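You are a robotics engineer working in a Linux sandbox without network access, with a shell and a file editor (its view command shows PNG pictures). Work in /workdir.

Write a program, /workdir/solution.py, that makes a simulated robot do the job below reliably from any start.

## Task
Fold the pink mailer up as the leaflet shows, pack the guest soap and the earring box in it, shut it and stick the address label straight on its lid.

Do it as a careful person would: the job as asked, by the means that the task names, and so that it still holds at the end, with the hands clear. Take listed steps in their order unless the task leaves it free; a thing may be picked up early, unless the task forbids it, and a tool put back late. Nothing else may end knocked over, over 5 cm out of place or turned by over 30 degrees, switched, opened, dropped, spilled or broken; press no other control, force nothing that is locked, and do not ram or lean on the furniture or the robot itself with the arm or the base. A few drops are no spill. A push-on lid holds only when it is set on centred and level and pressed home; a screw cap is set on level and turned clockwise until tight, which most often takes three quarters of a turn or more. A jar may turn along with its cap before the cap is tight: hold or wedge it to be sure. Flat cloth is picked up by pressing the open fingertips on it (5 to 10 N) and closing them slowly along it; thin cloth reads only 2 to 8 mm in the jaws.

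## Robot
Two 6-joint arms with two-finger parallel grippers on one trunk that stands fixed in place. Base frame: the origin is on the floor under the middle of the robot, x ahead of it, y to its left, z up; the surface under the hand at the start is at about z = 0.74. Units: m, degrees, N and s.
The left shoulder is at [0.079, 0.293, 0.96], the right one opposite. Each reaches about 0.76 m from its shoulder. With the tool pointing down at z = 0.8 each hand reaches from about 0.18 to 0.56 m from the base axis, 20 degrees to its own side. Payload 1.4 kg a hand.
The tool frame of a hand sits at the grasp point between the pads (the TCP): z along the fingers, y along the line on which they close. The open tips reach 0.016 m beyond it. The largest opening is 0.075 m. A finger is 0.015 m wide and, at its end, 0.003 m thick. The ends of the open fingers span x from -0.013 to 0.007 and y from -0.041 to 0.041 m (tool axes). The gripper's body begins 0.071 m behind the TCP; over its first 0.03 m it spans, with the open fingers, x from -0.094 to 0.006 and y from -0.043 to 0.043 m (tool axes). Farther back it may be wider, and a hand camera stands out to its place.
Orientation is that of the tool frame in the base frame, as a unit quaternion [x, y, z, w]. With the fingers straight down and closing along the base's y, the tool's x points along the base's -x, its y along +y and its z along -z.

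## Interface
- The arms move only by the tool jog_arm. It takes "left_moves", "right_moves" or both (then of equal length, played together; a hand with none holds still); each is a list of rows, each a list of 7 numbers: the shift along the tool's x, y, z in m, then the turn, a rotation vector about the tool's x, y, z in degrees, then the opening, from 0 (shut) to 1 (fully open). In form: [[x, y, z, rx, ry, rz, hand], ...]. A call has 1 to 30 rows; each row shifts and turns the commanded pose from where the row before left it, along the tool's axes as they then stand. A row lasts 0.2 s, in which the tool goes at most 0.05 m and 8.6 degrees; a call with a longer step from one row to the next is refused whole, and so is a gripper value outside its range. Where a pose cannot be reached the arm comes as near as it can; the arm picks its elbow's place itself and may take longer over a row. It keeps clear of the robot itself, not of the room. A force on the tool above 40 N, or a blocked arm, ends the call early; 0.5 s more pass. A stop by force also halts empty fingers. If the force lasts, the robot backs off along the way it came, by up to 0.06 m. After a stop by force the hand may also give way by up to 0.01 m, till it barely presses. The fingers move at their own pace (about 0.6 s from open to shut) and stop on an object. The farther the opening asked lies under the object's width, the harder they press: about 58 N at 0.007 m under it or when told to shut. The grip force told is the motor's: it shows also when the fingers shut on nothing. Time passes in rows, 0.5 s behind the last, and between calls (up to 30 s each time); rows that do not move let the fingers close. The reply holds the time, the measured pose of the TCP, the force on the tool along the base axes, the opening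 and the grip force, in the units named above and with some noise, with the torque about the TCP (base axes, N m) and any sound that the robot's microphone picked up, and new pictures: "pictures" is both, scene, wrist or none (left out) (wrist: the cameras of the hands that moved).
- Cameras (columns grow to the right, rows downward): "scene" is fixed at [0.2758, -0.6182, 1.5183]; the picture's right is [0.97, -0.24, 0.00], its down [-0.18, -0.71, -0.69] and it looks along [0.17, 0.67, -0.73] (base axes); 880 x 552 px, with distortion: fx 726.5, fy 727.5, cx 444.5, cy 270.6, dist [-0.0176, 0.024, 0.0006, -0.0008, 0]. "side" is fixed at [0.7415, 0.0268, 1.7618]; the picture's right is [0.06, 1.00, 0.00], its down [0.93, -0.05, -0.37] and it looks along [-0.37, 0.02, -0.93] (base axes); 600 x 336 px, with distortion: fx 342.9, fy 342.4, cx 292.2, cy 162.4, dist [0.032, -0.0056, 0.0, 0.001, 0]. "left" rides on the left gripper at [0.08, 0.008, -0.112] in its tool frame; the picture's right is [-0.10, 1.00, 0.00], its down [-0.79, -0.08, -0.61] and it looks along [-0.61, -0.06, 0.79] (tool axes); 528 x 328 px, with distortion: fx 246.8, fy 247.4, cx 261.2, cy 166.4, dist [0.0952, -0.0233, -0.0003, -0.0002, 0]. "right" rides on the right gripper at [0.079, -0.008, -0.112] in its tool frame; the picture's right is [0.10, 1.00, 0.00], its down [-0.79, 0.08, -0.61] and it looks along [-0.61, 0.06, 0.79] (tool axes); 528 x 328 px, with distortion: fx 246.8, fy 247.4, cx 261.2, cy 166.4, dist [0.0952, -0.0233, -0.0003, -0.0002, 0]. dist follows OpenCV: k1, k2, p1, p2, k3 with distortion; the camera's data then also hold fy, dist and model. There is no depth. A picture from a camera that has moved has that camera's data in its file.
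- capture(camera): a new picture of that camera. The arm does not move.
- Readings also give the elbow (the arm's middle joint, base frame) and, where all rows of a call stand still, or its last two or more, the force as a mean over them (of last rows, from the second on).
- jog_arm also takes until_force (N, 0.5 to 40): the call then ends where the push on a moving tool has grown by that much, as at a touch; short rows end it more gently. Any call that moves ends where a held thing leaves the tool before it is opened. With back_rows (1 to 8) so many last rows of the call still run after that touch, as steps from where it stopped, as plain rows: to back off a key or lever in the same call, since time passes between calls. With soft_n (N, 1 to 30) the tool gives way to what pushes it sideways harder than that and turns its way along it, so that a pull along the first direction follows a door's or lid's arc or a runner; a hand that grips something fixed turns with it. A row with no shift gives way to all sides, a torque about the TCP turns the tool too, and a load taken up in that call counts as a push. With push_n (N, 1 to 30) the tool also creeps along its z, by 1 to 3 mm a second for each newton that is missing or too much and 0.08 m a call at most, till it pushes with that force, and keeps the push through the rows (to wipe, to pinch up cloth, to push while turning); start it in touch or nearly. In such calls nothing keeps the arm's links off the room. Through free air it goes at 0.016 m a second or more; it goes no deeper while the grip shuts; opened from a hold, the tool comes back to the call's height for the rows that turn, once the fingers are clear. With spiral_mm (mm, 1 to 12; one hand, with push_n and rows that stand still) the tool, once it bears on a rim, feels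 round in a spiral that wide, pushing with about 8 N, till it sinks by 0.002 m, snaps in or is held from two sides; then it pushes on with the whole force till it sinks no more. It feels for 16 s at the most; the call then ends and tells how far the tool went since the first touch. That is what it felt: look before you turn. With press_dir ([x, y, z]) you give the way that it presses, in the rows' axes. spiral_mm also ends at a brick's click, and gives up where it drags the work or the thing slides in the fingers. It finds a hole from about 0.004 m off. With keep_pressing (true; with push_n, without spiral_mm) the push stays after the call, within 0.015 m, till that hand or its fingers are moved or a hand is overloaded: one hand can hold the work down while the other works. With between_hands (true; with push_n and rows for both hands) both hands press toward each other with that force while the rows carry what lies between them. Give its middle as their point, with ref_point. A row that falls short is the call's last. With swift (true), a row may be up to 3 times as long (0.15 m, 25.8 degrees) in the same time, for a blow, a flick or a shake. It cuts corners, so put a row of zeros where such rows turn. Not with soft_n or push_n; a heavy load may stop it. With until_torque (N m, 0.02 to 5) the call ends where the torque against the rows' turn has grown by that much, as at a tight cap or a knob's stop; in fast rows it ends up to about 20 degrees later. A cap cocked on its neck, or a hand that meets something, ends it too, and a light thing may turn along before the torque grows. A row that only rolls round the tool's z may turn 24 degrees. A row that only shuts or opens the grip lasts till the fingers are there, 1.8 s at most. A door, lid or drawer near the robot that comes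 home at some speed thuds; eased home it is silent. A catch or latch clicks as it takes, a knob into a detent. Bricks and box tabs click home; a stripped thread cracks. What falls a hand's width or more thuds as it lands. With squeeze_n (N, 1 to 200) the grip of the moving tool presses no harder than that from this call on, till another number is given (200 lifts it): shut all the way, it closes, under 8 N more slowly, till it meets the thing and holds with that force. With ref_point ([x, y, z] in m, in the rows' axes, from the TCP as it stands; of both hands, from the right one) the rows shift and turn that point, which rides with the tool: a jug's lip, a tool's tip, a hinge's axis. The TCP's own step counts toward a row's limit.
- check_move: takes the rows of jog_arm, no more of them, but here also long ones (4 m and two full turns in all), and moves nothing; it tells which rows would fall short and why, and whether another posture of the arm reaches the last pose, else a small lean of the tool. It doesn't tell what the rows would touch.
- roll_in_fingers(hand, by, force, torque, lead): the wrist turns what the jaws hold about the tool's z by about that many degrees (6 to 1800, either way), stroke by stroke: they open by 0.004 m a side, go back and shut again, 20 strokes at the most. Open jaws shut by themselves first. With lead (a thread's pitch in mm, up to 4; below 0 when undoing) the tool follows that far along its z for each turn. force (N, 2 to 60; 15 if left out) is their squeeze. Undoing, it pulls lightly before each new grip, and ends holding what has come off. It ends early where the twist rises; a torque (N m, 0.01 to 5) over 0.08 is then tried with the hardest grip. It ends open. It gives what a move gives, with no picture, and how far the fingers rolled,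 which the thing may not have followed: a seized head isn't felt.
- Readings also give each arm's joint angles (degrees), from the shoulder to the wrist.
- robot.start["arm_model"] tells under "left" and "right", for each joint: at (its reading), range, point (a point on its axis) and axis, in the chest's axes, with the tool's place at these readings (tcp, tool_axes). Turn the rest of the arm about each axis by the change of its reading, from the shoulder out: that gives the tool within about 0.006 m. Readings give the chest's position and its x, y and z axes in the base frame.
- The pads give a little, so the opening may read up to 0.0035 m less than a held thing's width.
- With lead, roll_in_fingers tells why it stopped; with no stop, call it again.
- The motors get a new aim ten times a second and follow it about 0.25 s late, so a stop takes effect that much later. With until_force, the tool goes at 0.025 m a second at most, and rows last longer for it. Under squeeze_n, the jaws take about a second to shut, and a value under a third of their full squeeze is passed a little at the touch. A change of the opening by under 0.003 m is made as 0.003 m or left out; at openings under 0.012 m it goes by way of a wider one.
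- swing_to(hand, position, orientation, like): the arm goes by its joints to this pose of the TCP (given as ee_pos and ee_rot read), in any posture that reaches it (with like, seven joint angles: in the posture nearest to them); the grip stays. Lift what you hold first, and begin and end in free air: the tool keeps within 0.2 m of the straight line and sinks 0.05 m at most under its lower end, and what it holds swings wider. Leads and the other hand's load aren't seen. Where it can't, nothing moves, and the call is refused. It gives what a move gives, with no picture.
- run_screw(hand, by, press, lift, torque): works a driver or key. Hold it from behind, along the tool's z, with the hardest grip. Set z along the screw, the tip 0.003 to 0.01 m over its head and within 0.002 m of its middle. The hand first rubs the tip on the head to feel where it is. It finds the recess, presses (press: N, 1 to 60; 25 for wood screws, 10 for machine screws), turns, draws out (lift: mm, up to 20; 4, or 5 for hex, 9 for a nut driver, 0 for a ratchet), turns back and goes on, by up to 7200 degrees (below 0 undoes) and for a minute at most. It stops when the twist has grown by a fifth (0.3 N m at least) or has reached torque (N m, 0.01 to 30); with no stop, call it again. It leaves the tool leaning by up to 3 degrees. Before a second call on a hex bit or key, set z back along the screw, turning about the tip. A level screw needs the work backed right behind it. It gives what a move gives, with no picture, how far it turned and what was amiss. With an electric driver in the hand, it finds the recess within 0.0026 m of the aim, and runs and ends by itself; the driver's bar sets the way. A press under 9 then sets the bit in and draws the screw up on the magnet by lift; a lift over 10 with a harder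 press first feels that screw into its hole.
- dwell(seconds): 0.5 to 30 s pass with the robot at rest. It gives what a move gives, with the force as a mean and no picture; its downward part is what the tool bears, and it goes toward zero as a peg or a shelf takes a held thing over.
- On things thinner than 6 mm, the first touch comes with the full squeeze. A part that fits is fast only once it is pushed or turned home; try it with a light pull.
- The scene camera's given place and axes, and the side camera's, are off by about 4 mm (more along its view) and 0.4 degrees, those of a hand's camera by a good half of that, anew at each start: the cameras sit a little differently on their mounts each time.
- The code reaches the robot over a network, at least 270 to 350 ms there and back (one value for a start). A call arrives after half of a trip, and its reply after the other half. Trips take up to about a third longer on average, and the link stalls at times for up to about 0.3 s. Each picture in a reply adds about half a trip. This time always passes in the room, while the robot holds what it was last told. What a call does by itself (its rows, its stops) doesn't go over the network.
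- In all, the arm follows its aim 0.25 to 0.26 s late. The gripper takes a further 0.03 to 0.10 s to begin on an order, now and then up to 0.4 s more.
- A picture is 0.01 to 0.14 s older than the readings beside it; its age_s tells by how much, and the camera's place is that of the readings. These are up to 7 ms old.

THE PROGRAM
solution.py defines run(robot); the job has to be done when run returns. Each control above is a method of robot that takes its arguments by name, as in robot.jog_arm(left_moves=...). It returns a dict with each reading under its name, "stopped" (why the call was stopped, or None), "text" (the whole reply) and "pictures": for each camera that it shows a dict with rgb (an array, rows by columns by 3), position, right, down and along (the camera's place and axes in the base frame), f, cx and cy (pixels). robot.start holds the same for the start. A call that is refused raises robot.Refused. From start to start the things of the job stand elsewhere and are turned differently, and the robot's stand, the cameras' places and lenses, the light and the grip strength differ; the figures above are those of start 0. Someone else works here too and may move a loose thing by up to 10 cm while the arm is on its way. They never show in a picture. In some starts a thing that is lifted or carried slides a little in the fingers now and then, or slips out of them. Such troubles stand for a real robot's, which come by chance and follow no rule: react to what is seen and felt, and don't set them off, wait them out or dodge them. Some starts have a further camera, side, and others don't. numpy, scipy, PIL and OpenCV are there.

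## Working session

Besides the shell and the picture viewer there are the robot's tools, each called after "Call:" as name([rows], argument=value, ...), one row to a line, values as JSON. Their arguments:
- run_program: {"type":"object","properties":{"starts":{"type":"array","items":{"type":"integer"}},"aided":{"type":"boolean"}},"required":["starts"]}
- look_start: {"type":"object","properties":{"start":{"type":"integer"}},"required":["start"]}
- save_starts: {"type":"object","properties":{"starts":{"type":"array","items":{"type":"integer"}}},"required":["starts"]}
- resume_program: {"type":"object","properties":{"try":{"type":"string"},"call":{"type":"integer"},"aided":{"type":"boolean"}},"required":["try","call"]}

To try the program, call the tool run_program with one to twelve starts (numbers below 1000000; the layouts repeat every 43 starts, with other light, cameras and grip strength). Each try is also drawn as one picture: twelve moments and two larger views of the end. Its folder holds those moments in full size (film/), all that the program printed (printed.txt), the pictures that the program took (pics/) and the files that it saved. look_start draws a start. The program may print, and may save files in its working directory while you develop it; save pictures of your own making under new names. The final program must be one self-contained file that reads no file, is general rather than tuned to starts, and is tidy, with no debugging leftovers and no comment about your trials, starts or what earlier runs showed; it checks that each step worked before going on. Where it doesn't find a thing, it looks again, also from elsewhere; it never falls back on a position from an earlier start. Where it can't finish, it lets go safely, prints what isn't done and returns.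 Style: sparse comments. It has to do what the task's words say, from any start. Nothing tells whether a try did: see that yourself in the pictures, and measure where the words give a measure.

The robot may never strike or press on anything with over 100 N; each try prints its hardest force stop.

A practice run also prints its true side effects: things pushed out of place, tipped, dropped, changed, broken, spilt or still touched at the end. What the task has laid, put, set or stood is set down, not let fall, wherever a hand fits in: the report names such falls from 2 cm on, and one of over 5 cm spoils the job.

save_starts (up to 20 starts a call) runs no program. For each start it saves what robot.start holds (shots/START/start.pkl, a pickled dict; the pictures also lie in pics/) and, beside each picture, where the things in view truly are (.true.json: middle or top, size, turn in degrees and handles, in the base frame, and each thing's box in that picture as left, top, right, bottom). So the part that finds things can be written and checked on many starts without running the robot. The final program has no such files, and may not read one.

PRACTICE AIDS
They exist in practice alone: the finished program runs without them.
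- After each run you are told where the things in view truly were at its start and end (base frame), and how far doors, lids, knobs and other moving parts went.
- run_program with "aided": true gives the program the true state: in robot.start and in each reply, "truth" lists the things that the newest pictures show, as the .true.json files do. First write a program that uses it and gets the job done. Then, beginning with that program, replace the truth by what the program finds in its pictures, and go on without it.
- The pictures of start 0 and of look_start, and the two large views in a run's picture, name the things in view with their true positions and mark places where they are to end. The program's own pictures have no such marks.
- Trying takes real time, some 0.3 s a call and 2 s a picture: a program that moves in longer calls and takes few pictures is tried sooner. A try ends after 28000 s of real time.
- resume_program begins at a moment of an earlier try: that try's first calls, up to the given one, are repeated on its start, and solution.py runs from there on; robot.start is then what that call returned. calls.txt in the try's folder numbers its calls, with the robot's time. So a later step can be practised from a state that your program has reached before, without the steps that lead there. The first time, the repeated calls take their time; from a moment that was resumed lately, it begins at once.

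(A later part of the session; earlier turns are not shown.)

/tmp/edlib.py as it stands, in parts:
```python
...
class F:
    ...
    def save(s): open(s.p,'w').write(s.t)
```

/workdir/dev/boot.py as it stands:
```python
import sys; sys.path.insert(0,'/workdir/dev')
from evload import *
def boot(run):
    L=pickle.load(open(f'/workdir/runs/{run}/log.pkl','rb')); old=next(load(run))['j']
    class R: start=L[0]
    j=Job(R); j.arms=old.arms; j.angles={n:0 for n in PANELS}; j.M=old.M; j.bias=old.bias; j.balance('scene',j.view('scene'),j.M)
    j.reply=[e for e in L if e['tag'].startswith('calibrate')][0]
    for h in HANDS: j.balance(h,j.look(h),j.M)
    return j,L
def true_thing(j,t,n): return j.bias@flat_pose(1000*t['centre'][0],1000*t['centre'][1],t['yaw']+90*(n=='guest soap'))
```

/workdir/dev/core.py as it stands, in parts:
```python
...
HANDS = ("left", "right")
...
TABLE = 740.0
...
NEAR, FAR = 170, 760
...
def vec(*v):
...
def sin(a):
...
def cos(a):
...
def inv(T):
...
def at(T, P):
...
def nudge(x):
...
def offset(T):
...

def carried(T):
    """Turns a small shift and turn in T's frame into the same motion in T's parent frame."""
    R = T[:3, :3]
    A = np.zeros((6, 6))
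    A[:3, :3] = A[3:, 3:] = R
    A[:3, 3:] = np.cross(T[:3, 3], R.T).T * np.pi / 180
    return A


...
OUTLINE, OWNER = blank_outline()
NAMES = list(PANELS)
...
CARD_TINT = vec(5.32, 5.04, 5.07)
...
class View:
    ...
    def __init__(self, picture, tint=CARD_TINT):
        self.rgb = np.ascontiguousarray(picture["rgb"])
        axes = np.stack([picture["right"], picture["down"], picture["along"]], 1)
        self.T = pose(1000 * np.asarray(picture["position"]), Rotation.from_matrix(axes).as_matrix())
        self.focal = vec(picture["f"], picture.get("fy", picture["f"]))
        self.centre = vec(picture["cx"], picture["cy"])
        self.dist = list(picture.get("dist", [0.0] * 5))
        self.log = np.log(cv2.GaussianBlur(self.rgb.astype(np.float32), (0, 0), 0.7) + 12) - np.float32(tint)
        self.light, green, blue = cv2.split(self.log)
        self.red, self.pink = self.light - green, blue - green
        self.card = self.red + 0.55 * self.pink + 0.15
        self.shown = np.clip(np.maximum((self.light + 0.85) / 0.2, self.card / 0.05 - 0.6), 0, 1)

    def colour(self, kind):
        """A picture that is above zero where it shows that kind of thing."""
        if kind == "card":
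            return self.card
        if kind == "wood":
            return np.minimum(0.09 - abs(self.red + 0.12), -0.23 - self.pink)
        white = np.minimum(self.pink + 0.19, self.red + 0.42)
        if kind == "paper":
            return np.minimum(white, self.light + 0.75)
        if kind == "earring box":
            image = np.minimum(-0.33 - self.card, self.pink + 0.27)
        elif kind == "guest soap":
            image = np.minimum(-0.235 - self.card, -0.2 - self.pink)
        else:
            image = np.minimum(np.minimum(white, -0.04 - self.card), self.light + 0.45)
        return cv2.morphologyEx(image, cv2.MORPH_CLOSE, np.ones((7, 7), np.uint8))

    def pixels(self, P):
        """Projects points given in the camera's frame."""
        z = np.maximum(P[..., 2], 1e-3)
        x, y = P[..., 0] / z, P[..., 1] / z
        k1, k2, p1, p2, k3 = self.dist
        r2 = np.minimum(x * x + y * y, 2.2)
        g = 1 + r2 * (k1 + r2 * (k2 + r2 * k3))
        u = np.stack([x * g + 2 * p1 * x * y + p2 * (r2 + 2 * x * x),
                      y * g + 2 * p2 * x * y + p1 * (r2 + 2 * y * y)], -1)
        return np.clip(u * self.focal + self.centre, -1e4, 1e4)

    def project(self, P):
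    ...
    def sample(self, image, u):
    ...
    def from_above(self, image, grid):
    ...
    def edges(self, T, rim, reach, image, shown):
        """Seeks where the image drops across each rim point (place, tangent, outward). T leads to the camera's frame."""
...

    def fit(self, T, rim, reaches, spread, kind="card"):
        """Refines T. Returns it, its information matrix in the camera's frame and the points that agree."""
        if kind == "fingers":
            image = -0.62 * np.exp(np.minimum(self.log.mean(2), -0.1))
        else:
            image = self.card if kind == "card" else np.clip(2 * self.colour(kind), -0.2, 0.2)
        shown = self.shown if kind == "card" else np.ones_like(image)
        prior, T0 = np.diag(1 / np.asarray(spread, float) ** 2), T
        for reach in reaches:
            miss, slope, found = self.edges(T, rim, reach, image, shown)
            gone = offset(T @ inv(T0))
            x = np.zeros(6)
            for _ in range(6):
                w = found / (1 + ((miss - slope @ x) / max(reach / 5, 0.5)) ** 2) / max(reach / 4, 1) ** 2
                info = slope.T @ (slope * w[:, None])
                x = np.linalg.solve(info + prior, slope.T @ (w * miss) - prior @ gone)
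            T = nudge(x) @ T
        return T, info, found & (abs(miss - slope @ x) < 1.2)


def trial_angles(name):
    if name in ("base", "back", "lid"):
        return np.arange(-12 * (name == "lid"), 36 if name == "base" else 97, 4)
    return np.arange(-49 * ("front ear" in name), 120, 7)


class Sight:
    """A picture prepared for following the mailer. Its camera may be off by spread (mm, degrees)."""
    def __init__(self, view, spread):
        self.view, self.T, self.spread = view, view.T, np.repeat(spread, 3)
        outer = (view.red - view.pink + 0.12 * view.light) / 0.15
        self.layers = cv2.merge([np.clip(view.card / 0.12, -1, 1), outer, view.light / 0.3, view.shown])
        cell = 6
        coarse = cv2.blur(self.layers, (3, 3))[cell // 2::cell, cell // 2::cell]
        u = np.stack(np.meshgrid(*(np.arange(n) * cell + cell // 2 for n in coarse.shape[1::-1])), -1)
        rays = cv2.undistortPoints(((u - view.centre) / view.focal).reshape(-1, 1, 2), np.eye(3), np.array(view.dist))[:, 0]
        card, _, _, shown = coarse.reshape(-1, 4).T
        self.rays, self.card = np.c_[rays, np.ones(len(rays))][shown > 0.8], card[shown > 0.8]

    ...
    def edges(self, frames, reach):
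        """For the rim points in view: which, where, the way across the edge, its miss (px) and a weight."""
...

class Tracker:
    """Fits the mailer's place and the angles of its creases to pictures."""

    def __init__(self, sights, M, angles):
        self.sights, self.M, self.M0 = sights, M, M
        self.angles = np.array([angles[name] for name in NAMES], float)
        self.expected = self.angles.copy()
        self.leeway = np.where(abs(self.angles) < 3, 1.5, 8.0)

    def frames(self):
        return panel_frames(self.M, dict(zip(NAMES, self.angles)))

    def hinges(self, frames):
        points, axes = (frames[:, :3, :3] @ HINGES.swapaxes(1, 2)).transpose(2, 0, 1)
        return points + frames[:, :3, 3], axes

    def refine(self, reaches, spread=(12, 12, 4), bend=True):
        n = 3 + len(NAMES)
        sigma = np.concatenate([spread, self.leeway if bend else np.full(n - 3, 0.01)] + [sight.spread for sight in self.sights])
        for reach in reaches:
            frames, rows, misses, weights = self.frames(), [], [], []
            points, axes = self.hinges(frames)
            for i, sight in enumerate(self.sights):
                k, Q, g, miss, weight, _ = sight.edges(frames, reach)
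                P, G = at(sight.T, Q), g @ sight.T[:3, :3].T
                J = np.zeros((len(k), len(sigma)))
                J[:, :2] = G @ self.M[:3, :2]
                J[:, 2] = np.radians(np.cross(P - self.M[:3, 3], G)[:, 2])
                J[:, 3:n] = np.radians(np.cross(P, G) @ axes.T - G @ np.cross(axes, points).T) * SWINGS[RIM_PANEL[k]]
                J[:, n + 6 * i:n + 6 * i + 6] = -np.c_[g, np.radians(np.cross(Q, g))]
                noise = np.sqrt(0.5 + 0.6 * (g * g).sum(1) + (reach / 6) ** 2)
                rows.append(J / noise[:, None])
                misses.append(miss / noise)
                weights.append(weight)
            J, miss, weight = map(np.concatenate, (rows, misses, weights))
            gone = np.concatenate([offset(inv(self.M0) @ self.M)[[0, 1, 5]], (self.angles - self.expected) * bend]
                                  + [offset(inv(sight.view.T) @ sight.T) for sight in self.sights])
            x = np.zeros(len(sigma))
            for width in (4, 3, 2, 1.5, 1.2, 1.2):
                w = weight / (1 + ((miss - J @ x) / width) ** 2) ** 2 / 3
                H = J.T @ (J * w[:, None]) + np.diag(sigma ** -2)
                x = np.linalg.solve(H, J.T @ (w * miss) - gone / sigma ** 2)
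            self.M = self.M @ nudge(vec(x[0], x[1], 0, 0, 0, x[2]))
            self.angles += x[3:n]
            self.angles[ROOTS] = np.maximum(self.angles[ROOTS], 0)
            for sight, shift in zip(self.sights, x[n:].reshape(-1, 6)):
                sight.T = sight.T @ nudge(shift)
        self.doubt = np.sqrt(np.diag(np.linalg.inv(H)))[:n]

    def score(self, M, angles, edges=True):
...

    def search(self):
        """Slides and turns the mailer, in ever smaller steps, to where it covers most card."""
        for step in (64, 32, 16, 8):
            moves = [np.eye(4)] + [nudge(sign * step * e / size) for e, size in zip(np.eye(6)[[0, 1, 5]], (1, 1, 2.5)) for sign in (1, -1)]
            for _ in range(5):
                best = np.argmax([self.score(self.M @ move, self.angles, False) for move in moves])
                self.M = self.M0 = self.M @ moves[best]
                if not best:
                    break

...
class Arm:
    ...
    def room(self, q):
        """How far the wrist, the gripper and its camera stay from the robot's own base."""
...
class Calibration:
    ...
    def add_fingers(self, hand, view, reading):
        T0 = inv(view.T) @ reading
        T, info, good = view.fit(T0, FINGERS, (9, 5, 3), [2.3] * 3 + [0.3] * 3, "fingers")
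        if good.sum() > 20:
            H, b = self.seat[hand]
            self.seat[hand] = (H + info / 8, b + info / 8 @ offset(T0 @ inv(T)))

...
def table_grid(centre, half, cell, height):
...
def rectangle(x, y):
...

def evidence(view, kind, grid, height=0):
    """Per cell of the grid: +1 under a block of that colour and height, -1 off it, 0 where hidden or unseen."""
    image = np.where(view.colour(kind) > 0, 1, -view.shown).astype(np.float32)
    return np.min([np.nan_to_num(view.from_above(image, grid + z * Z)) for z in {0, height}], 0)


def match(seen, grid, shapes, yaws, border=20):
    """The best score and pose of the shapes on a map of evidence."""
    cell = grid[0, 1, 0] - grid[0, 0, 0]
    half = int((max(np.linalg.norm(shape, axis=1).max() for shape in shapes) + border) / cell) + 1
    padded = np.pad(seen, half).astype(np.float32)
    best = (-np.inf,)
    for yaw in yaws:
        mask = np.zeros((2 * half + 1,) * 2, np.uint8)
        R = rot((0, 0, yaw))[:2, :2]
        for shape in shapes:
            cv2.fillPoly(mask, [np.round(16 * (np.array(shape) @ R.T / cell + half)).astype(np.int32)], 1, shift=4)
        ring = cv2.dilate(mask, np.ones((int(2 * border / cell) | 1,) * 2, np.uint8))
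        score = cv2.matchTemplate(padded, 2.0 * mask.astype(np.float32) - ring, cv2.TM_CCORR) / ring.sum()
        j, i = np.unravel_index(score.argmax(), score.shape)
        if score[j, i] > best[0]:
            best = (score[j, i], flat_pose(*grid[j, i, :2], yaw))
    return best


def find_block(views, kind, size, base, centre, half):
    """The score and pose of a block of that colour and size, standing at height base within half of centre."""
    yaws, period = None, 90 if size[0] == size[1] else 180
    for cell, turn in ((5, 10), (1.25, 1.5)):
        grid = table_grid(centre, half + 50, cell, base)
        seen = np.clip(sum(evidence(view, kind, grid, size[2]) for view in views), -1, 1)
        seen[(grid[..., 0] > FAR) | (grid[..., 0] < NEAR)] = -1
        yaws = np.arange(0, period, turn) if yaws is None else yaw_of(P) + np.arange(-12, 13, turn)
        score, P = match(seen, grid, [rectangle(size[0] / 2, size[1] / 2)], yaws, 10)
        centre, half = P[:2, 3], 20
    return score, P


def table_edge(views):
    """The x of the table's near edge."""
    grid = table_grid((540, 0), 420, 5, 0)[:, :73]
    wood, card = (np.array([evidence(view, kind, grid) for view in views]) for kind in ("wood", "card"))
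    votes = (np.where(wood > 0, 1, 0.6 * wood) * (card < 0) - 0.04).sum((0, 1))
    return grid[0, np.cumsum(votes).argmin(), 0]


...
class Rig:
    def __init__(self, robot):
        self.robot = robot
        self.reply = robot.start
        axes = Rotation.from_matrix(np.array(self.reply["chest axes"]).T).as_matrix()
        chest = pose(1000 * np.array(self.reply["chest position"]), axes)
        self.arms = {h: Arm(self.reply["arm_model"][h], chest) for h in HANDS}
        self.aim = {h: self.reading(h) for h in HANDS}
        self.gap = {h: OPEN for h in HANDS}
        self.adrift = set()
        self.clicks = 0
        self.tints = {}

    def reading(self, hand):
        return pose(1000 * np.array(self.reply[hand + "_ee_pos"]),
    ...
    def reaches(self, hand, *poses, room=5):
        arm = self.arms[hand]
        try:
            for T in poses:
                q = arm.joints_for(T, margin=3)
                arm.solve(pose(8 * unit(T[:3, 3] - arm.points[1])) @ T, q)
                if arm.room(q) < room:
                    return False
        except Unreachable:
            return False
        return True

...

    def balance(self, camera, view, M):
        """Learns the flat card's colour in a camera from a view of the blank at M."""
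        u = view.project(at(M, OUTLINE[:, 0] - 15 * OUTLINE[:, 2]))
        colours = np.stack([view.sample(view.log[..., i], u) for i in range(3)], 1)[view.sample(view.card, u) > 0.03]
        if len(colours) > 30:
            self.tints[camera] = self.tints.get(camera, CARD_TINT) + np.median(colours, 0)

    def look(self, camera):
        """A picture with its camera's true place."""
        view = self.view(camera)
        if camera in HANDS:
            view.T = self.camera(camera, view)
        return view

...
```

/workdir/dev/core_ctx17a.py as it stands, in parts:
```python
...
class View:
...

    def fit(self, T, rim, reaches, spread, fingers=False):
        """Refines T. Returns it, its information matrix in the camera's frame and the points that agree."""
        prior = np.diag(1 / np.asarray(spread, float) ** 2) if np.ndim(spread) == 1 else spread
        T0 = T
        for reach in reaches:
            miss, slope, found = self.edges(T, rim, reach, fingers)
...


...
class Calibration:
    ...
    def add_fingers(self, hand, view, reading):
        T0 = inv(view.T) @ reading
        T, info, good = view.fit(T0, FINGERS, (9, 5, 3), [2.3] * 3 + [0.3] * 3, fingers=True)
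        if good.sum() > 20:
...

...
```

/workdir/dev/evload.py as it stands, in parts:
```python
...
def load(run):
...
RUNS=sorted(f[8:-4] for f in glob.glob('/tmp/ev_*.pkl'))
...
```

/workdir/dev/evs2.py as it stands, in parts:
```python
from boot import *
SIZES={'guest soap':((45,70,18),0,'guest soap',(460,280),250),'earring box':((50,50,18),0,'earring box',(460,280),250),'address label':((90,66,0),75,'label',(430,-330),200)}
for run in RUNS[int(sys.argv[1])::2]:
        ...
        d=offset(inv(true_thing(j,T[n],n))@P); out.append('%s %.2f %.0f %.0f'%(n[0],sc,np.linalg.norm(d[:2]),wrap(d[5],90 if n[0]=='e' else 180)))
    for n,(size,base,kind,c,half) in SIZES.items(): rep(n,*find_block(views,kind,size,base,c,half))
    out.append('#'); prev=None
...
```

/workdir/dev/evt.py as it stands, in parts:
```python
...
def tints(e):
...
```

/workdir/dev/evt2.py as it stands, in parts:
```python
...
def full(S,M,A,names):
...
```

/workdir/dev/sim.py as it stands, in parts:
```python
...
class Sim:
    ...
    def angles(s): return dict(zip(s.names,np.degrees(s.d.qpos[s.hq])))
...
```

View /workdir/out/a.png

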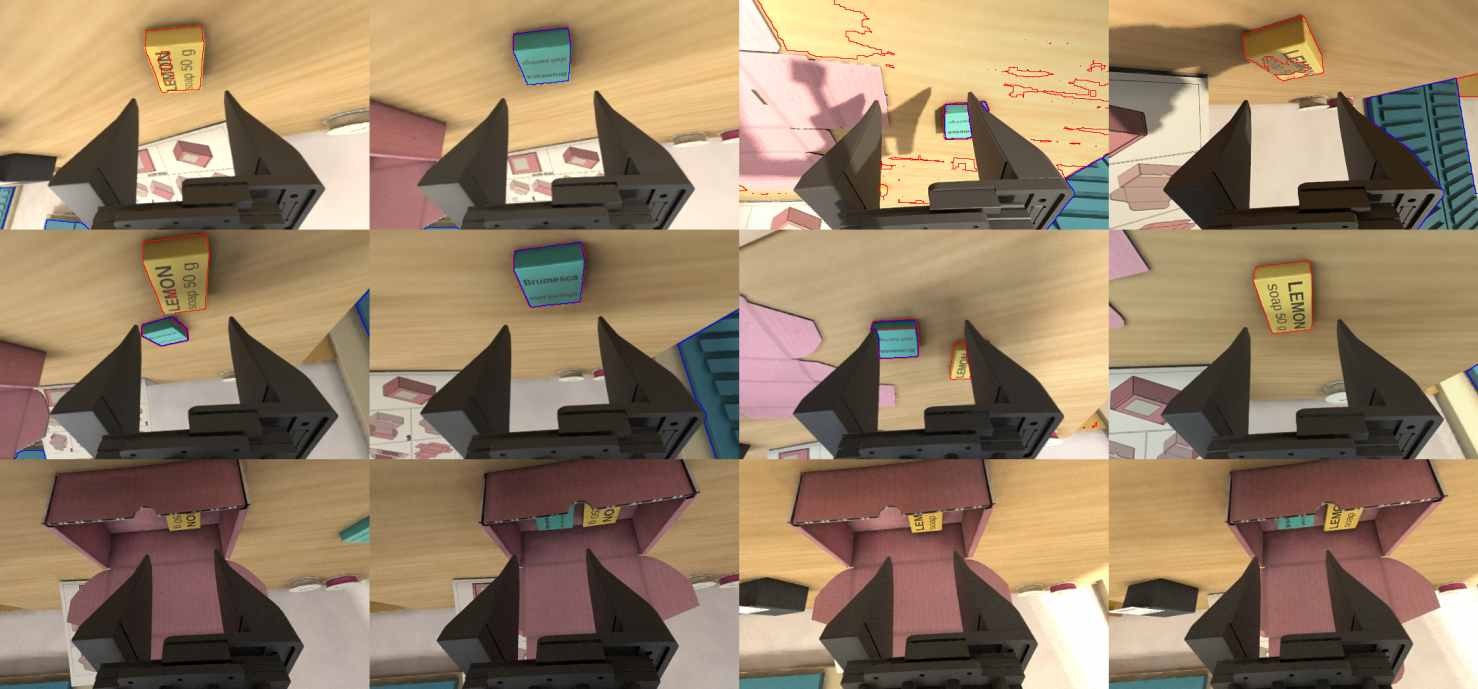

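```bash
cd /workdir
cat > /tmp/ed5.py <<'E'
import os; os.chdir('/workdir/dev')
s=open('core.py').read()
def rep(a,b):
    global s
    assert s.count(a)==1,(a,s.count(a)); s=s.replace(a,b)
def between(a,b,new):
    global s
    i=s.index(a); k=s.index(b,i); s=s[:i]+new+s[k:]
between('        self.card = self.red','    def colour','''        self.magenta = self.red + 0.55 * self.pink + 0.15
        self.glare = self.rgb[..., 0] > 247
        self.card = np.where(self.glare, np.maximum(self.magenta, self.pink + 0.12), self.magenta)
        self.shown = np.clip(np.maximum((self.light + 0.85) / 0.2, self.card / 0.05 - 0.6), 0, 1) * (self.rgb[..., 1] < 249)

''')
rep('np.minimum(-0.33 - self.card, self.pink + 0.27)','np.minimum(-0.33 - self.magenta, self.pink + 0.27)')
rep('np.minimum(-0.235 - self.card, -0.2 - self.pink)','np.minimum(-0.235 - self.magenta, np.where(self.glare, -0.42, -0.2) - self.pink)')
rep('-0.04 - self.card), self.light','-0.06 - self.magenta), self.light')
rep('''    def pixels(self, P):''','''    def marks(self, kind):
        """+1 on that kind of thing, -1 on anything else, 0 where it is too dark or bright to tell."""
        return np.where(self.colour(kind) > 0, 1, -self.shown).astype(np.float32)

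    def pixels(self, P):''')
between('        if kind == "fingers":','        prior, T0','''        image, shown = self.card, self.shown
        if fingers:
            image, shown = -0.62 * np.exp(np.minimum(self.log.mean(2), -0.1)), np.ones_like(shown)
''')
rep('spread, kind="card"):','spread, fingers=False):'); rep('[0.3] * 3, "fingers")','[0.3] * 3, fingers=True)')
between('def evidence(view','def match(seen','''def evidence(view, kind, grid, height=0):
    """Per cell of the grid, whether a block of that kind and height stands there."""
    marks = view.marks(kind)
    return np.min([np.nan_to_num(view.from_above(marks, grid + z * Z)) for z in {0, height}], 0)


''')
between('def find_block','def table_edge','''def find_block(views, kind, size, base, centre, half, yaws=range(0, 180, 10)):
    """The score and pose of a block of that kind and size, standing at height base within half of centre."""
    grid, shape = table_grid(centre, half + 50, 4, base), rectangle(size[0] / 2, size[1] / 2)
    seen = np.array([evidence(view, kind, grid, size[2]) for view in views])
    seen = np.clip((seen + 0.5 * (seen > 0)).sum(0), -1, 1)
    seen[(grid[..., 0] > FAR) | (grid[..., 0] < NEAR)] = -1
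    score, P = match(seen, grid, [shape], yaws, 10)
    corners = [(x, y, base + z) for x, y in shape for z in (0, size[2])]
    views = [(view, view.marks(kind)) for view in views if np.nan_to_num(view.sample(view.marks(kind), view.project(at(P, [Z * (base + size[2])])))) > 0]

    def overlap(P):
        total = 0
        for view, marks in views:
            outline = cv2.convexHull(np.round(16 * view.project(at(P, corners))).astype(np.int32))
            total += marks[cv2.fillConvexPoly(np.zeros(marks.shape, np.uint8), outline, 1, shift=4) > 0].sum()
        return total

    return score, climb(overlap, P, (3, 1.5, 0.7), 1.5)


''')
rep('def carried(T):','''def climb(score, P, steps, turn):
    """Shifts and turns a pose on the table, in ever smaller steps, while its score rises."""
    for step in steps:
        moves = [np.eye(4)] + [nudge(sign * step * e) for e in np.diag(vec(1, 1, 0, 0, 0, turn))[[0, 1, 5]] for sign in (1, -1)]
        for _ in range(6):
            best = np.argmax([score(P @ move) for move in moves])
            P = P @ moves[best]
            if not best:
                break
    return P


def carried(T):''')
between('class Tracker:','    def frames(self)','''class Tracker:
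    """Fits the mailer's place and the angles of its creases, of which only the loose ones give much, to pictures."""

    def __init__(self, sights, M, angles, loose):
        self.sights, self.M, self.M0 = sights, M, M
        self.angles = np.array([angles[name] for name in NAMES], float)
        self.expected = self.angles.copy()
        self.leeway = np.array([8 if name in loose else 1.2 for name in NAMES])
        for sight in sights:
            sight.T = sight.view.T

''')
rep('def refine(self, reaches, spread=(12, 12, 4), bend=True):','def refine(self, reaches):')
rep('np.concatenate([spread, self.leeway if bend else np.full(n - 3, 0.01)] +','np.concatenate([(12, 12, 4), self.leeway] +')
rep('(self.angles - self.expected) * bend]','self.angles - self.expected]')
rep("        self.doubt = np.sqrt(np.diag(np.linalg.inv(H)))[:n]\n","        self.seen = np.sqrt(np.diag(np.linalg.inv(H)))[3:n] < 4.5\n")
between('    def search(self):','def trial_angles','''    def search(self, starts):
        """Moves the mailer to where it covers most card."""
        cover = lambda M: self.score(M, self.angles, False)
        self.M = self.M0 = max((climb(cover, M, (64, 32, 16, 8), 0.4) for M in starts), key=cover)

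    def rethink(self, name):
        """Takes another angle for a crease if it fits clearly better."""
        h = NAMES.index(name)
        values = np.r_[self.angles[h], trial_angles(name)]
        scores = np.array([self.score(self.M, np.where(np.arange(len(NAMES)) == h, a, self.angles)) for a in values])
        best = (scores - 5 * np.minimum(abs(values - values[0]) / 20, 1)).argmax()
        self.angles[h] = self.expected[h] = values[best]
        if best:
            self.leeway[h] = 8
        return best > 0

    def follow(self, unsure):
        """Returns the share of the rim in view that is found on an edge."""
        self.refine((22, 14, 8, 5))
        for _ in range(2):
            changed = [self.rethink(name) for name in NAMES if name in unsure]
            self.refine((12, 8, 5, 3) if any(changed) else (3, 3))
            if not any(changed) or len(changed) < 2:
                break
        self.angles = np.where(self.seen & (self.leeway > 2), self.angles, self.expected)
        found = [sight.edges(self.frames(), 4)[3:] for sight in self.sights if sight.near]
        return min((weight @ np.exp(-miss ** 2 / 12) + 15) / (shown + 25) for miss, weight, shown in found)


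''')
rep('''        self.view, self.T, self.spread = view, view.T, np.repeat(spread, 3)
''','''        self.view, self.T, self.spread = view, view.T, np.repeat(spread, 3)
        self.near = view.T[2, 3] < TABLE + 500
''')
rep('''                if arm.room(q) < room:
''','''                if arm.room(q) < room or q[2] > 148:
''')
rep('        self.tints = {}\n','        self.tints = {}\n        self.floor = dict.fromkeys(HANDS, 0.0)\n')
open('core.py','w').write(s)
E
python3 /tmp/ed5.py; sed -i "s/(430,-330),200)}/(430,-330),200,range(-140,-39,10))}/; s/for n,(size,base,kind,c,half) in SIZES.items(): rep(n,\*find_block(views,kind,size,base,c,half))/for n,(size,base,kind,*c) in SIZES.items(): rep(n,*find_block(views,kind,size,base,*c))/" dev/evs2.py
cat > dev/evt3.py <<'E'
from boot import *
rng=np.random.default_rng(0); R=[]
for run in RUNS[int(sys.argv[1])::2]:
    j0,_=boot(run)
    for i,e in enumerate(load(run)):
        j=e['j']; j.tints=j0.tints; cl=e['tag'] in('clear','settle','calibrate'); S=[Sight(j.look(h),(1,.3) if cl else (2,.8)) for h in HANDS]
        loose={n for n in NAMES if abs(e['A'][n])>4}; A={n:a+(n in loose)*rng.normal()*3 for n,a in e['A'].items()}
        t=Tracker(S,e['M']@nudge(vec(*rng.normal(size=2)*5,0,0,0,rng.normal()*2)),A,loose); g=t.follow(()); err=lambda t:np.linalg.norm(offset(inv(e['M'])@t.M)[[0,1,5]]*(1,1,2)); r=[cl,g,err(t)]
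        if i%3==0:
            a=rng.uniform(0,360); M=e['M']@nudge(vec(*rng.uniform(25,100 if cl else 45)*vec(cos(a),sin(a)),0,0,0,rng.normal()*(12 if cl else 6)))
            t=Tracker(S,M,A,loose); r+=[t.follow(()),err(t)]; t0=time.process_time(); t=Tracker(S,M,A,loose); t.search([M]); r+=[t.follow(()),err(t),time.process_time()-t0]
        else: r+=[np.nan]*5
        R.append(r)
        if g<.45: print(run[9:],i,e['tag'],'%.2f'%g,round(r[2]),end='; ')
np.save(f'/tmp/R{sys.argv[1]}.npy',R)
E
export OMP_NUM_THREADS=1; (python3 dev/evs2.py 0 & python3 dev/evs2.py 1; wait) | sed 's/ | /|/g'; (python3 dev/evt3.py 0 & python3 dev/evt3.py 1; wait); python3 - <<'E'
import numpy as np; np.set_printoptions(precision=2,suppress=True)
R=np.r_[np.load('/tmp/R0.npy'),np.load('/tmp/R1.npy')]; print()
for c in(1,0):
    Q=R[R[:,0]==c]; print('clear' if c else 'in-op','share',np.percentile(Q[:,1],(1,5,25,50)),'err',np.percentile(Q[:,2],(50,90,99)))
    Q=Q[~np.isnan(Q[:,3])]; w=Q[:,4]>12; print(' lost',w.mean(),'share when lost',np.percentile(Q[w,3],(50,90,97,100)),'after search lost',(Q[:,6]>12).mean(),np.sort(Q[Q[:,6]>12,5])[-6:],'t',Q[:,7].mean())
E
```

```text
Traceback (most recent call last):
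  File "/tmp/ed5.py", line 85, in <module>
    between('    def search(self):','def trial_angles','''    def search(self, starts):
    ~~~~~~~^^^^^^^^^^^^^^^^^^^^^^^^^^^^^^^^^^^^^^^^^^^^^^^^^^^^^^^^^^^^^^^^^^^^^^^^^^^^
  File "/tmp/ed5.py", line 8, in between
    i=s.index(a); k=s.index(b,i); s=s[:i]+new+s[k:]
                    ~~~~~~~^^^^^
ValueError: substring not found
Traceback (most recent call last):
  File "/workdir/dev/evs2.py", line 10, in <module>
    for n,(size,base,kind,*c) in SIZES.items(): rep(n,*find_block(views,kind,size,base,*c))
                                                       ~~~~~~~~~~^^^^^^^^^^^^^^^^^^^^^^^^^
TypeError: find_block() takes 6 positional arguments but 7 were given
Traceback (most recent call last):
  File "/workdir/dev/evs2.py", line 10, in <module>
    for n,(size,base,kind,*c) in SIZES.items(): rep(n,*find_block(views,kind,size,base,*c))
                                                       ~~~~~~~~~~^^^^^^^^^^^^^^^^^^^^^^^^^
TypeError: find_block() takes 6 positional arguments but 7 were given
Traceback (most recent call last):
  File "/workdir/dev/evt3.py", line 8, in <module>
    t=Tracker(S,e['M']@nudge(vec(*rng.normal(size=2)*5,0,0,0,rng.normal()*2)),A,loose); g=t.follow(()); err=lambda t:np.linalg.norm(offset(inv(e['M'])@t.M)[[0,1,5]]*(1,1,2)); r=[cl,g,err(t)]
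TypeError: Tracker.__init__() takes 4 positional arguments but 5 were given
Traceback (most recent call last):
  File "/workdir/dev/evt3.py", line 8, in <module>
    t=Tracker(S,e['M']@nudge(vec(*rng.normal(size=2)*5,0,0,0,rng.normal()*2)),A,loose); g=t.follow(()); err=lambda t:np.linalg.norm(offset(inv(e['M'])@t.M)[[0,1,5]]*(1,1,2)); r=[cl,g,err(t)]
TypeError: Tracker.__init__() takes 4 positional arguments but 5 were given
Traceback (most recent call last):
  File "<stdin>", line 2, in <module>
FileNotFoundError: [Errno 2] No such file or directory: '/tmp/R0.npy'
```

```bash
cd /workdir; sed -i "s/between('    def search(self):','def trial_angles'/between('    def search(self):','def finger_rim'/" /tmp/ed5.py; python3 /tmp/ed5.py
export OMP_NUM_THREADS=1; (python3 dev/evs2.py 0 & python3 dev/evs2.py 1; wait) | sed 's/ | /|/g; s/ 0\./ ./g'; (python3 dev/evt3.py 0 & python3 dev/evt3.py 1; wait); cat > /tmp/r3.py <<'E'
import numpy as np; np.set_printoptions(precision=2,suppress=True)
R=np.r_[np.load('/tmp/R0.npy'),np.load('/tmp/R1.npy')]; print()
for c in(1,0):
    Q=R[R[:,0]==c]; print('clear' if c else 'in-op','share',np.percentile(Q[:,1],(1,5,25,50)),'err',np.percentile(Q[:,2],(50,90,99)))
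    Q=Q[~np.isnan(Q[:,3])]; w=Q[:,4]>12; print(' lost',w.mean(),'share when lost',np.percentile(Q[w,3],(50,90,97,100)),'after search lost',(Q[:,6]>12).mean(),np.sort(Q[Q[:,6]>12,5])[-6:],'t',Q[:,7].mean())
E
python3 /tmp/r3.py
```

```text
43|g .82 8 3|e .78 6 -2|a .77 2 0|#|g .88 4 0|g .88 3 -1|g .87 3 -1|e .78 3 0
46|g .82 1 -0|e .81 2 -1|a .71 6 -1|#|g .81 4 1|e .85 3 0
51|g .84 1 0|e .73 3 0|a .76 11 1|#|g .79 2 1
61|g .79 1 1|e .85 3 1|a .64 3 0|#|g .84 11 0|e .82 1 1|g .81 3 1|g .79 3 1|e .81 7 -0
64|g .87 4 -2|e .82 5 -2|a .72 10 1|#|g .87 5 -0|e .70 30 -3|g .91 7 -1
69|g .83 12 -0|e .88 3 1|a .73 4 -1|#|e .83 6 -1
101|g .79 4 -1|e .85 5 4|a .59 4 2|#|g .77 0 -0|e .72 4 -1|g .80 2 1|e .79 2 -2
107|g .86 2 1|e .82 3 -1|a .80 8 0|#|g .89 5 -0|e .86 4 0|g .86 5 -0|e .74 3 1
116|g .52 2 0|e .91 1 4|a .71 2 1|#|e .83 3 0
122|g .87 5 -3|e .89 0 0|a .75 2 1|#|g .89 1 -0|g .87 1 -1
89|g .82 1 0|e .82 3 0|a .87 2 -0|#|g .82 4 0|e .84 3 0|g .93 4 1|g .41 51 11|g .42 23 -10|e .83 4 3
94|g .86 2 0|e .63 5 -4|a .82 19 -2|#|g .79 1 0
44|g .80 1 -0|e .83 4 -2|a .63 6 85|#
47|g .81 4 -3|e .80 2 2|a .75 9 1|#|e .78 4 -0|g .14 96 84|e .68 4 -1|e .66 2 0
56|g .88 3 2|e .85 3 -2|a .64 6 -2|#|g .86 5 -2|e .84 7 -2
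63|g .81 4 1|e .82 3 -1|a .80 9 1|#|e .51 2 4|g .51 2 -2|g .92 2 -0|g .86 2 -0|e .75 3 -0
68|g .85 2 0|e .75 3 -0|a .66 3 2|#
76|g .88 1 0|e .85 2 1|a .81 2 -1|#|g .88 3 -1|e .83 0 -0
105|g .90 3 -0|e .80 2 -2|a .65 4 1|#|g .84 1 -0|e .78 1 1
112|g .82 5 -1|e .93 6 -4|a .75 1 0|#|e .88 1 -0|e .79 1 -1
119|g .87 2 -0|e .91 1 4|a .76 3 -2|#|g .86 4 -0|e .83 0 -1|g .82 3 -0|e .77 1 1
87|g .80 1 -1|e .79 8 3|a .64 6 84|#|g .74 4 -0
93|g .87 3 -0|e .80 2 -1|a .74 7 -1|#|g .86 3 2|e .83 3 -1
96|g .91 1 -0|e .83 4 1|a .63 5 1|#|g .89 1 1|g .66 7 1|e .82 6 2
107 5 clear 0.13 2; 47 30 raise_back 0.39 5; 56 23 clear 0.15 1; 56 43 leave 0.43 4; 112 5 clear 0.24 43; 87 26 clear 0.21 10; 
clear share [0.57 0.71 0.88 0.92] err [1.37 2.58 4.65]
 lost 0.6794871794871795 share when lost [0.19 0.31 0.4  0.5 ] after search lost 0.03205128205128205 [0.18 0.23 0.25 0.27 0.27] t 0.14293743108333332
in-op share [0.46 0.56 0.74 0.82] err [2.78 5.33 9.45]
 lost 0.37593984962406013 share when lost [0.33 0.48 0.53 0.62] after search lost 0.06015037593984962 [0.28 0.29 0.34 0.35 0.36 0.37] t 0.1309516734812033
```

```bash
cd /workdir; cat > /tmp/v3.py <<'E'
import sys; sys.path.insert(0,'/workdir/dev')
from boot import *
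for k,i,pts in(('47',1,((255,75),(262,110),(235,62),(250,45),(300,90),(150,60))),('63',0,((330,50),(420,100),(200,30),(250,130),(100,110),(60,40)))):
    run=[r for r in RUNS if r.endswith('start'+k)][0]; j,L=boot(run); S=[e for p,e in zip(L,L[1:]) if e['tag'].startswith('take:') and not p['tag'].startswith('take:') and e['pictures']]
    j.reply=S[i]; v=j.look('left'); print(j.tints['left'])
    for x,y in pts: print(k,np.median(v.rgb[y-2:y+3,x-2:x+3].reshape(-1,3),0),'pink %.2f mag %.2f'%(np.median(v.pink[y-2:y+3,x-2:x+3]),np.median(v.magenta[y-2:y+3,x-2:x+3])))
E
python3 /tmp/v3.py
```

```text
[5.6 5.4 5.4]
47 [226. 195. 102.] pink -0.59 mag -0.24
47 [236. 205. 111.] pink -0.54 mag -0.21
47 [174. 141.  64.] pink -0.69 mag -0.24
47 [155. 125.  59.] pink -0.66 mag -0.22
47 [131. 104.  69.] pink -0.36 mag -0.04
47 [230. 190. 132.] pink -0.33 mag -0.06
[5.2 4.9 4.9]
63 [241. 215. 153.] pink -0.33 mag -0.22
63 [235. 214. 156.] pink -0.31 mag -0.23
63 [255. 224. 157.] pink -0.35 mag -0.22
63 [251. 212. 144.] pink -0.38 mag -0.20
63 [170. 122. 124.] pink 0.00 mag 0.16
63 [254. 243. 169.] pink -0.36 mag -0.30
```

```bash
cd /workdir; cat > /tmp/ed6.py <<'E'
import os; os.chdir('/workdir/dev')
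s=open('core.py').read()
def rep(a,b):
    global s
    assert s.count(a)==1,(a,s.count(a)); s=s.replace(a,b)
def between(a,b,new):
    global s
    i=s.index(a); k=s.index(b,i); s=s[:i]+new+s[k:]
rep('np.minimum(-0.235 - self.magenta, np.where(self.glare, -0.42, -0.2) - self.pink)','np.minimum(-0.455 - self.pink, -0.04 - self.red)')
between('    def balance(self','    def look(self','''    def balance(self, camera, M):
        """Learns a camera's tint from the blank at M and the table round it."""
        view, colours = self.look(camera), []
        for kind, beyond, shade in (("card", -15, 0), ("wood", 15, vec(-0.04, 0.08, -0.26))):
            u = view.project(at(M, OUTLINE[:, 0] + beyond * OUTLINE[:, 2]))
            u = u[(view.sample(view.colour(kind), u) > 0) & (view.sample(view.rgb[..., 0].astype(float), u) < 238)]
            colours += list(np.stack([view.sample(view.log[..., i], u) for i in range(3)], 1) - shade)
        if len(colours) > 30:
            self.tints[camera] = self.tints.get(camera, CARD_TINT) + np.median(colours - np.mean(colours, 1)[:, None], 0)

''')
rep('''        self.glare = self.rgb[..., 0] > 247
        self.card = np.where(self.glare, np''','''        self.card = np.where(self.rgb[..., 0] > 247, np''')
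rep('(self.rgb[..., 1] < 249)','(self.rgb[..., 1] < 244)')
open('core.py','w').write(s)
E
python3 /tmp/ed6.py; sed -i "s/j.balance('scene',j.view('scene'),j.M)/j.balance('scene',j.M)/; s/j.balance(h,j.look(h),j.M)/j.balance(h,j.M)/" dev/boot.py; sed -i 's/range(-140,-39,10)/range(-130,-49,8)/' dev/evs2.py
export OMP_NUM_THREADS=1; (python3 dev/evs2.py 0 & python3 dev/evs2.py 1; wait) | tr '|' '\n' | awk '/^[0-9]/{k=$1} /^ [gea] /{n++; if($2<0.65||$3>9||$4>5||$4<-5) printf "%s:%s; ",k,$0} END{print n}'; (python3 dev/evt3.py 0 & python3 dev/evt3.py 1; wait); python3 /tmp/r3.py
```

```text
51: a 0.78 12 1 ; 61: a 0.62 2 0 ; 61: g 0.86 11 -1 ; 64: e 0.71 28 -5 ; 69: g -0.00 542 8 ; 101: a 0.56 482 -37 ; 116: g 0.51 2 0 ; 89: g 0.42 29 -6 ; 89: g 0.45 19 -15 ; 94: e 0.63 5 -4 ; 94: a 0.80 20 -0 ; 44: a 0.59 4 50 ; 63: g 0.27 7 -1 ; 63: a 0.73 11 -1 ; 63: e 0.55 3 2 ; 63: g 0.16 147 -62 ; 105: a 0.64 4 1 ; 87: e 0.79 7 -12 ; 87: a 0.60 9 0 ; 96: g 0.61 7 1 ; 133
107 5 clear 0.13 2; 56 23 clear 0.14 2; 112 5 clear 0.24 42; 87 26 clear 0.22 10; 
clear share [0.66 0.77 0.87 0.92] err [1.34 2.57 4.53]
 lost 0.6858974358974359 share when lost [0.19 0.31 0.4  0.48] after search lost 0.03205128205128205 [0.18 0.23 0.26 0.27 0.29] t 0.14088639874999984
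in-op share [0.51 0.6  0.75 0.82] err [2.77 5.21 9.26]
 lost 0.3609022556390977 share when lost [0.37 0.52 0.59 0.65] after search lost 0.05263157894736842 [0.29 0.29 0.33 0.35 0.37 0.42] t 0.1281081707293232
```

```bash
cd /workdir; python3 - <<'E'
s=open('/workdir/dev/core.py').read()
s=s.replace('np.minimum(-0.455 - self.pink, -0.04 - self.red)','np.minimum(np.maximum(-0.455 - self.pink, -0.245 - self.magenta), -0.22 - self.pink)')
open('/workdir/dev/core.py','w').write(s)
E
export OMP_NUM_THREADS=1; (python3 dev/evs2.py 0 & python3 dev/evs2.py 1; wait) | tr '|' '\n' | awk '/^[0-9]/{k=$1} /^ [gea] /{n++; if($2<0.65||$3>9||$4>5||$4<-5) printf "%s:%s; ",k,$0} END{print n}'; grep -il "someone\|moved by\|was moved" runs/05[45]*/*.txt | head; ls runs/055_start101
```

```text
51: a 0.78 12 1 ; 61: a 0.62 2 0 ; 61: g 0.86 11 -1 ; 64: e 0.71 28 -5 ; 69: g 0.69 17 -3 ; 101: a 0.56 482 -37 ; 116: g 0.57 2 0 ; 89: g 0.42 29 -6 ; 89: g 0.45 19 -15 ; 94: e 0.63 5 -4 ; 94: a 0.80 20 -0 ; 44: a 0.59 4 50 ; 63: a 0.73 11 -1 ; 63: e 0.55 3 2 ; 63: g 0.32 2 -2 ; 105: a 0.64 4 1 ; 87: e 0.79 7 -12 ; 87: a 0.60 9 0 ; 133
calls.txt
film
film.png
log.pkl
log.txt
pics
printed.txt
solution.py
states.pkl
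```

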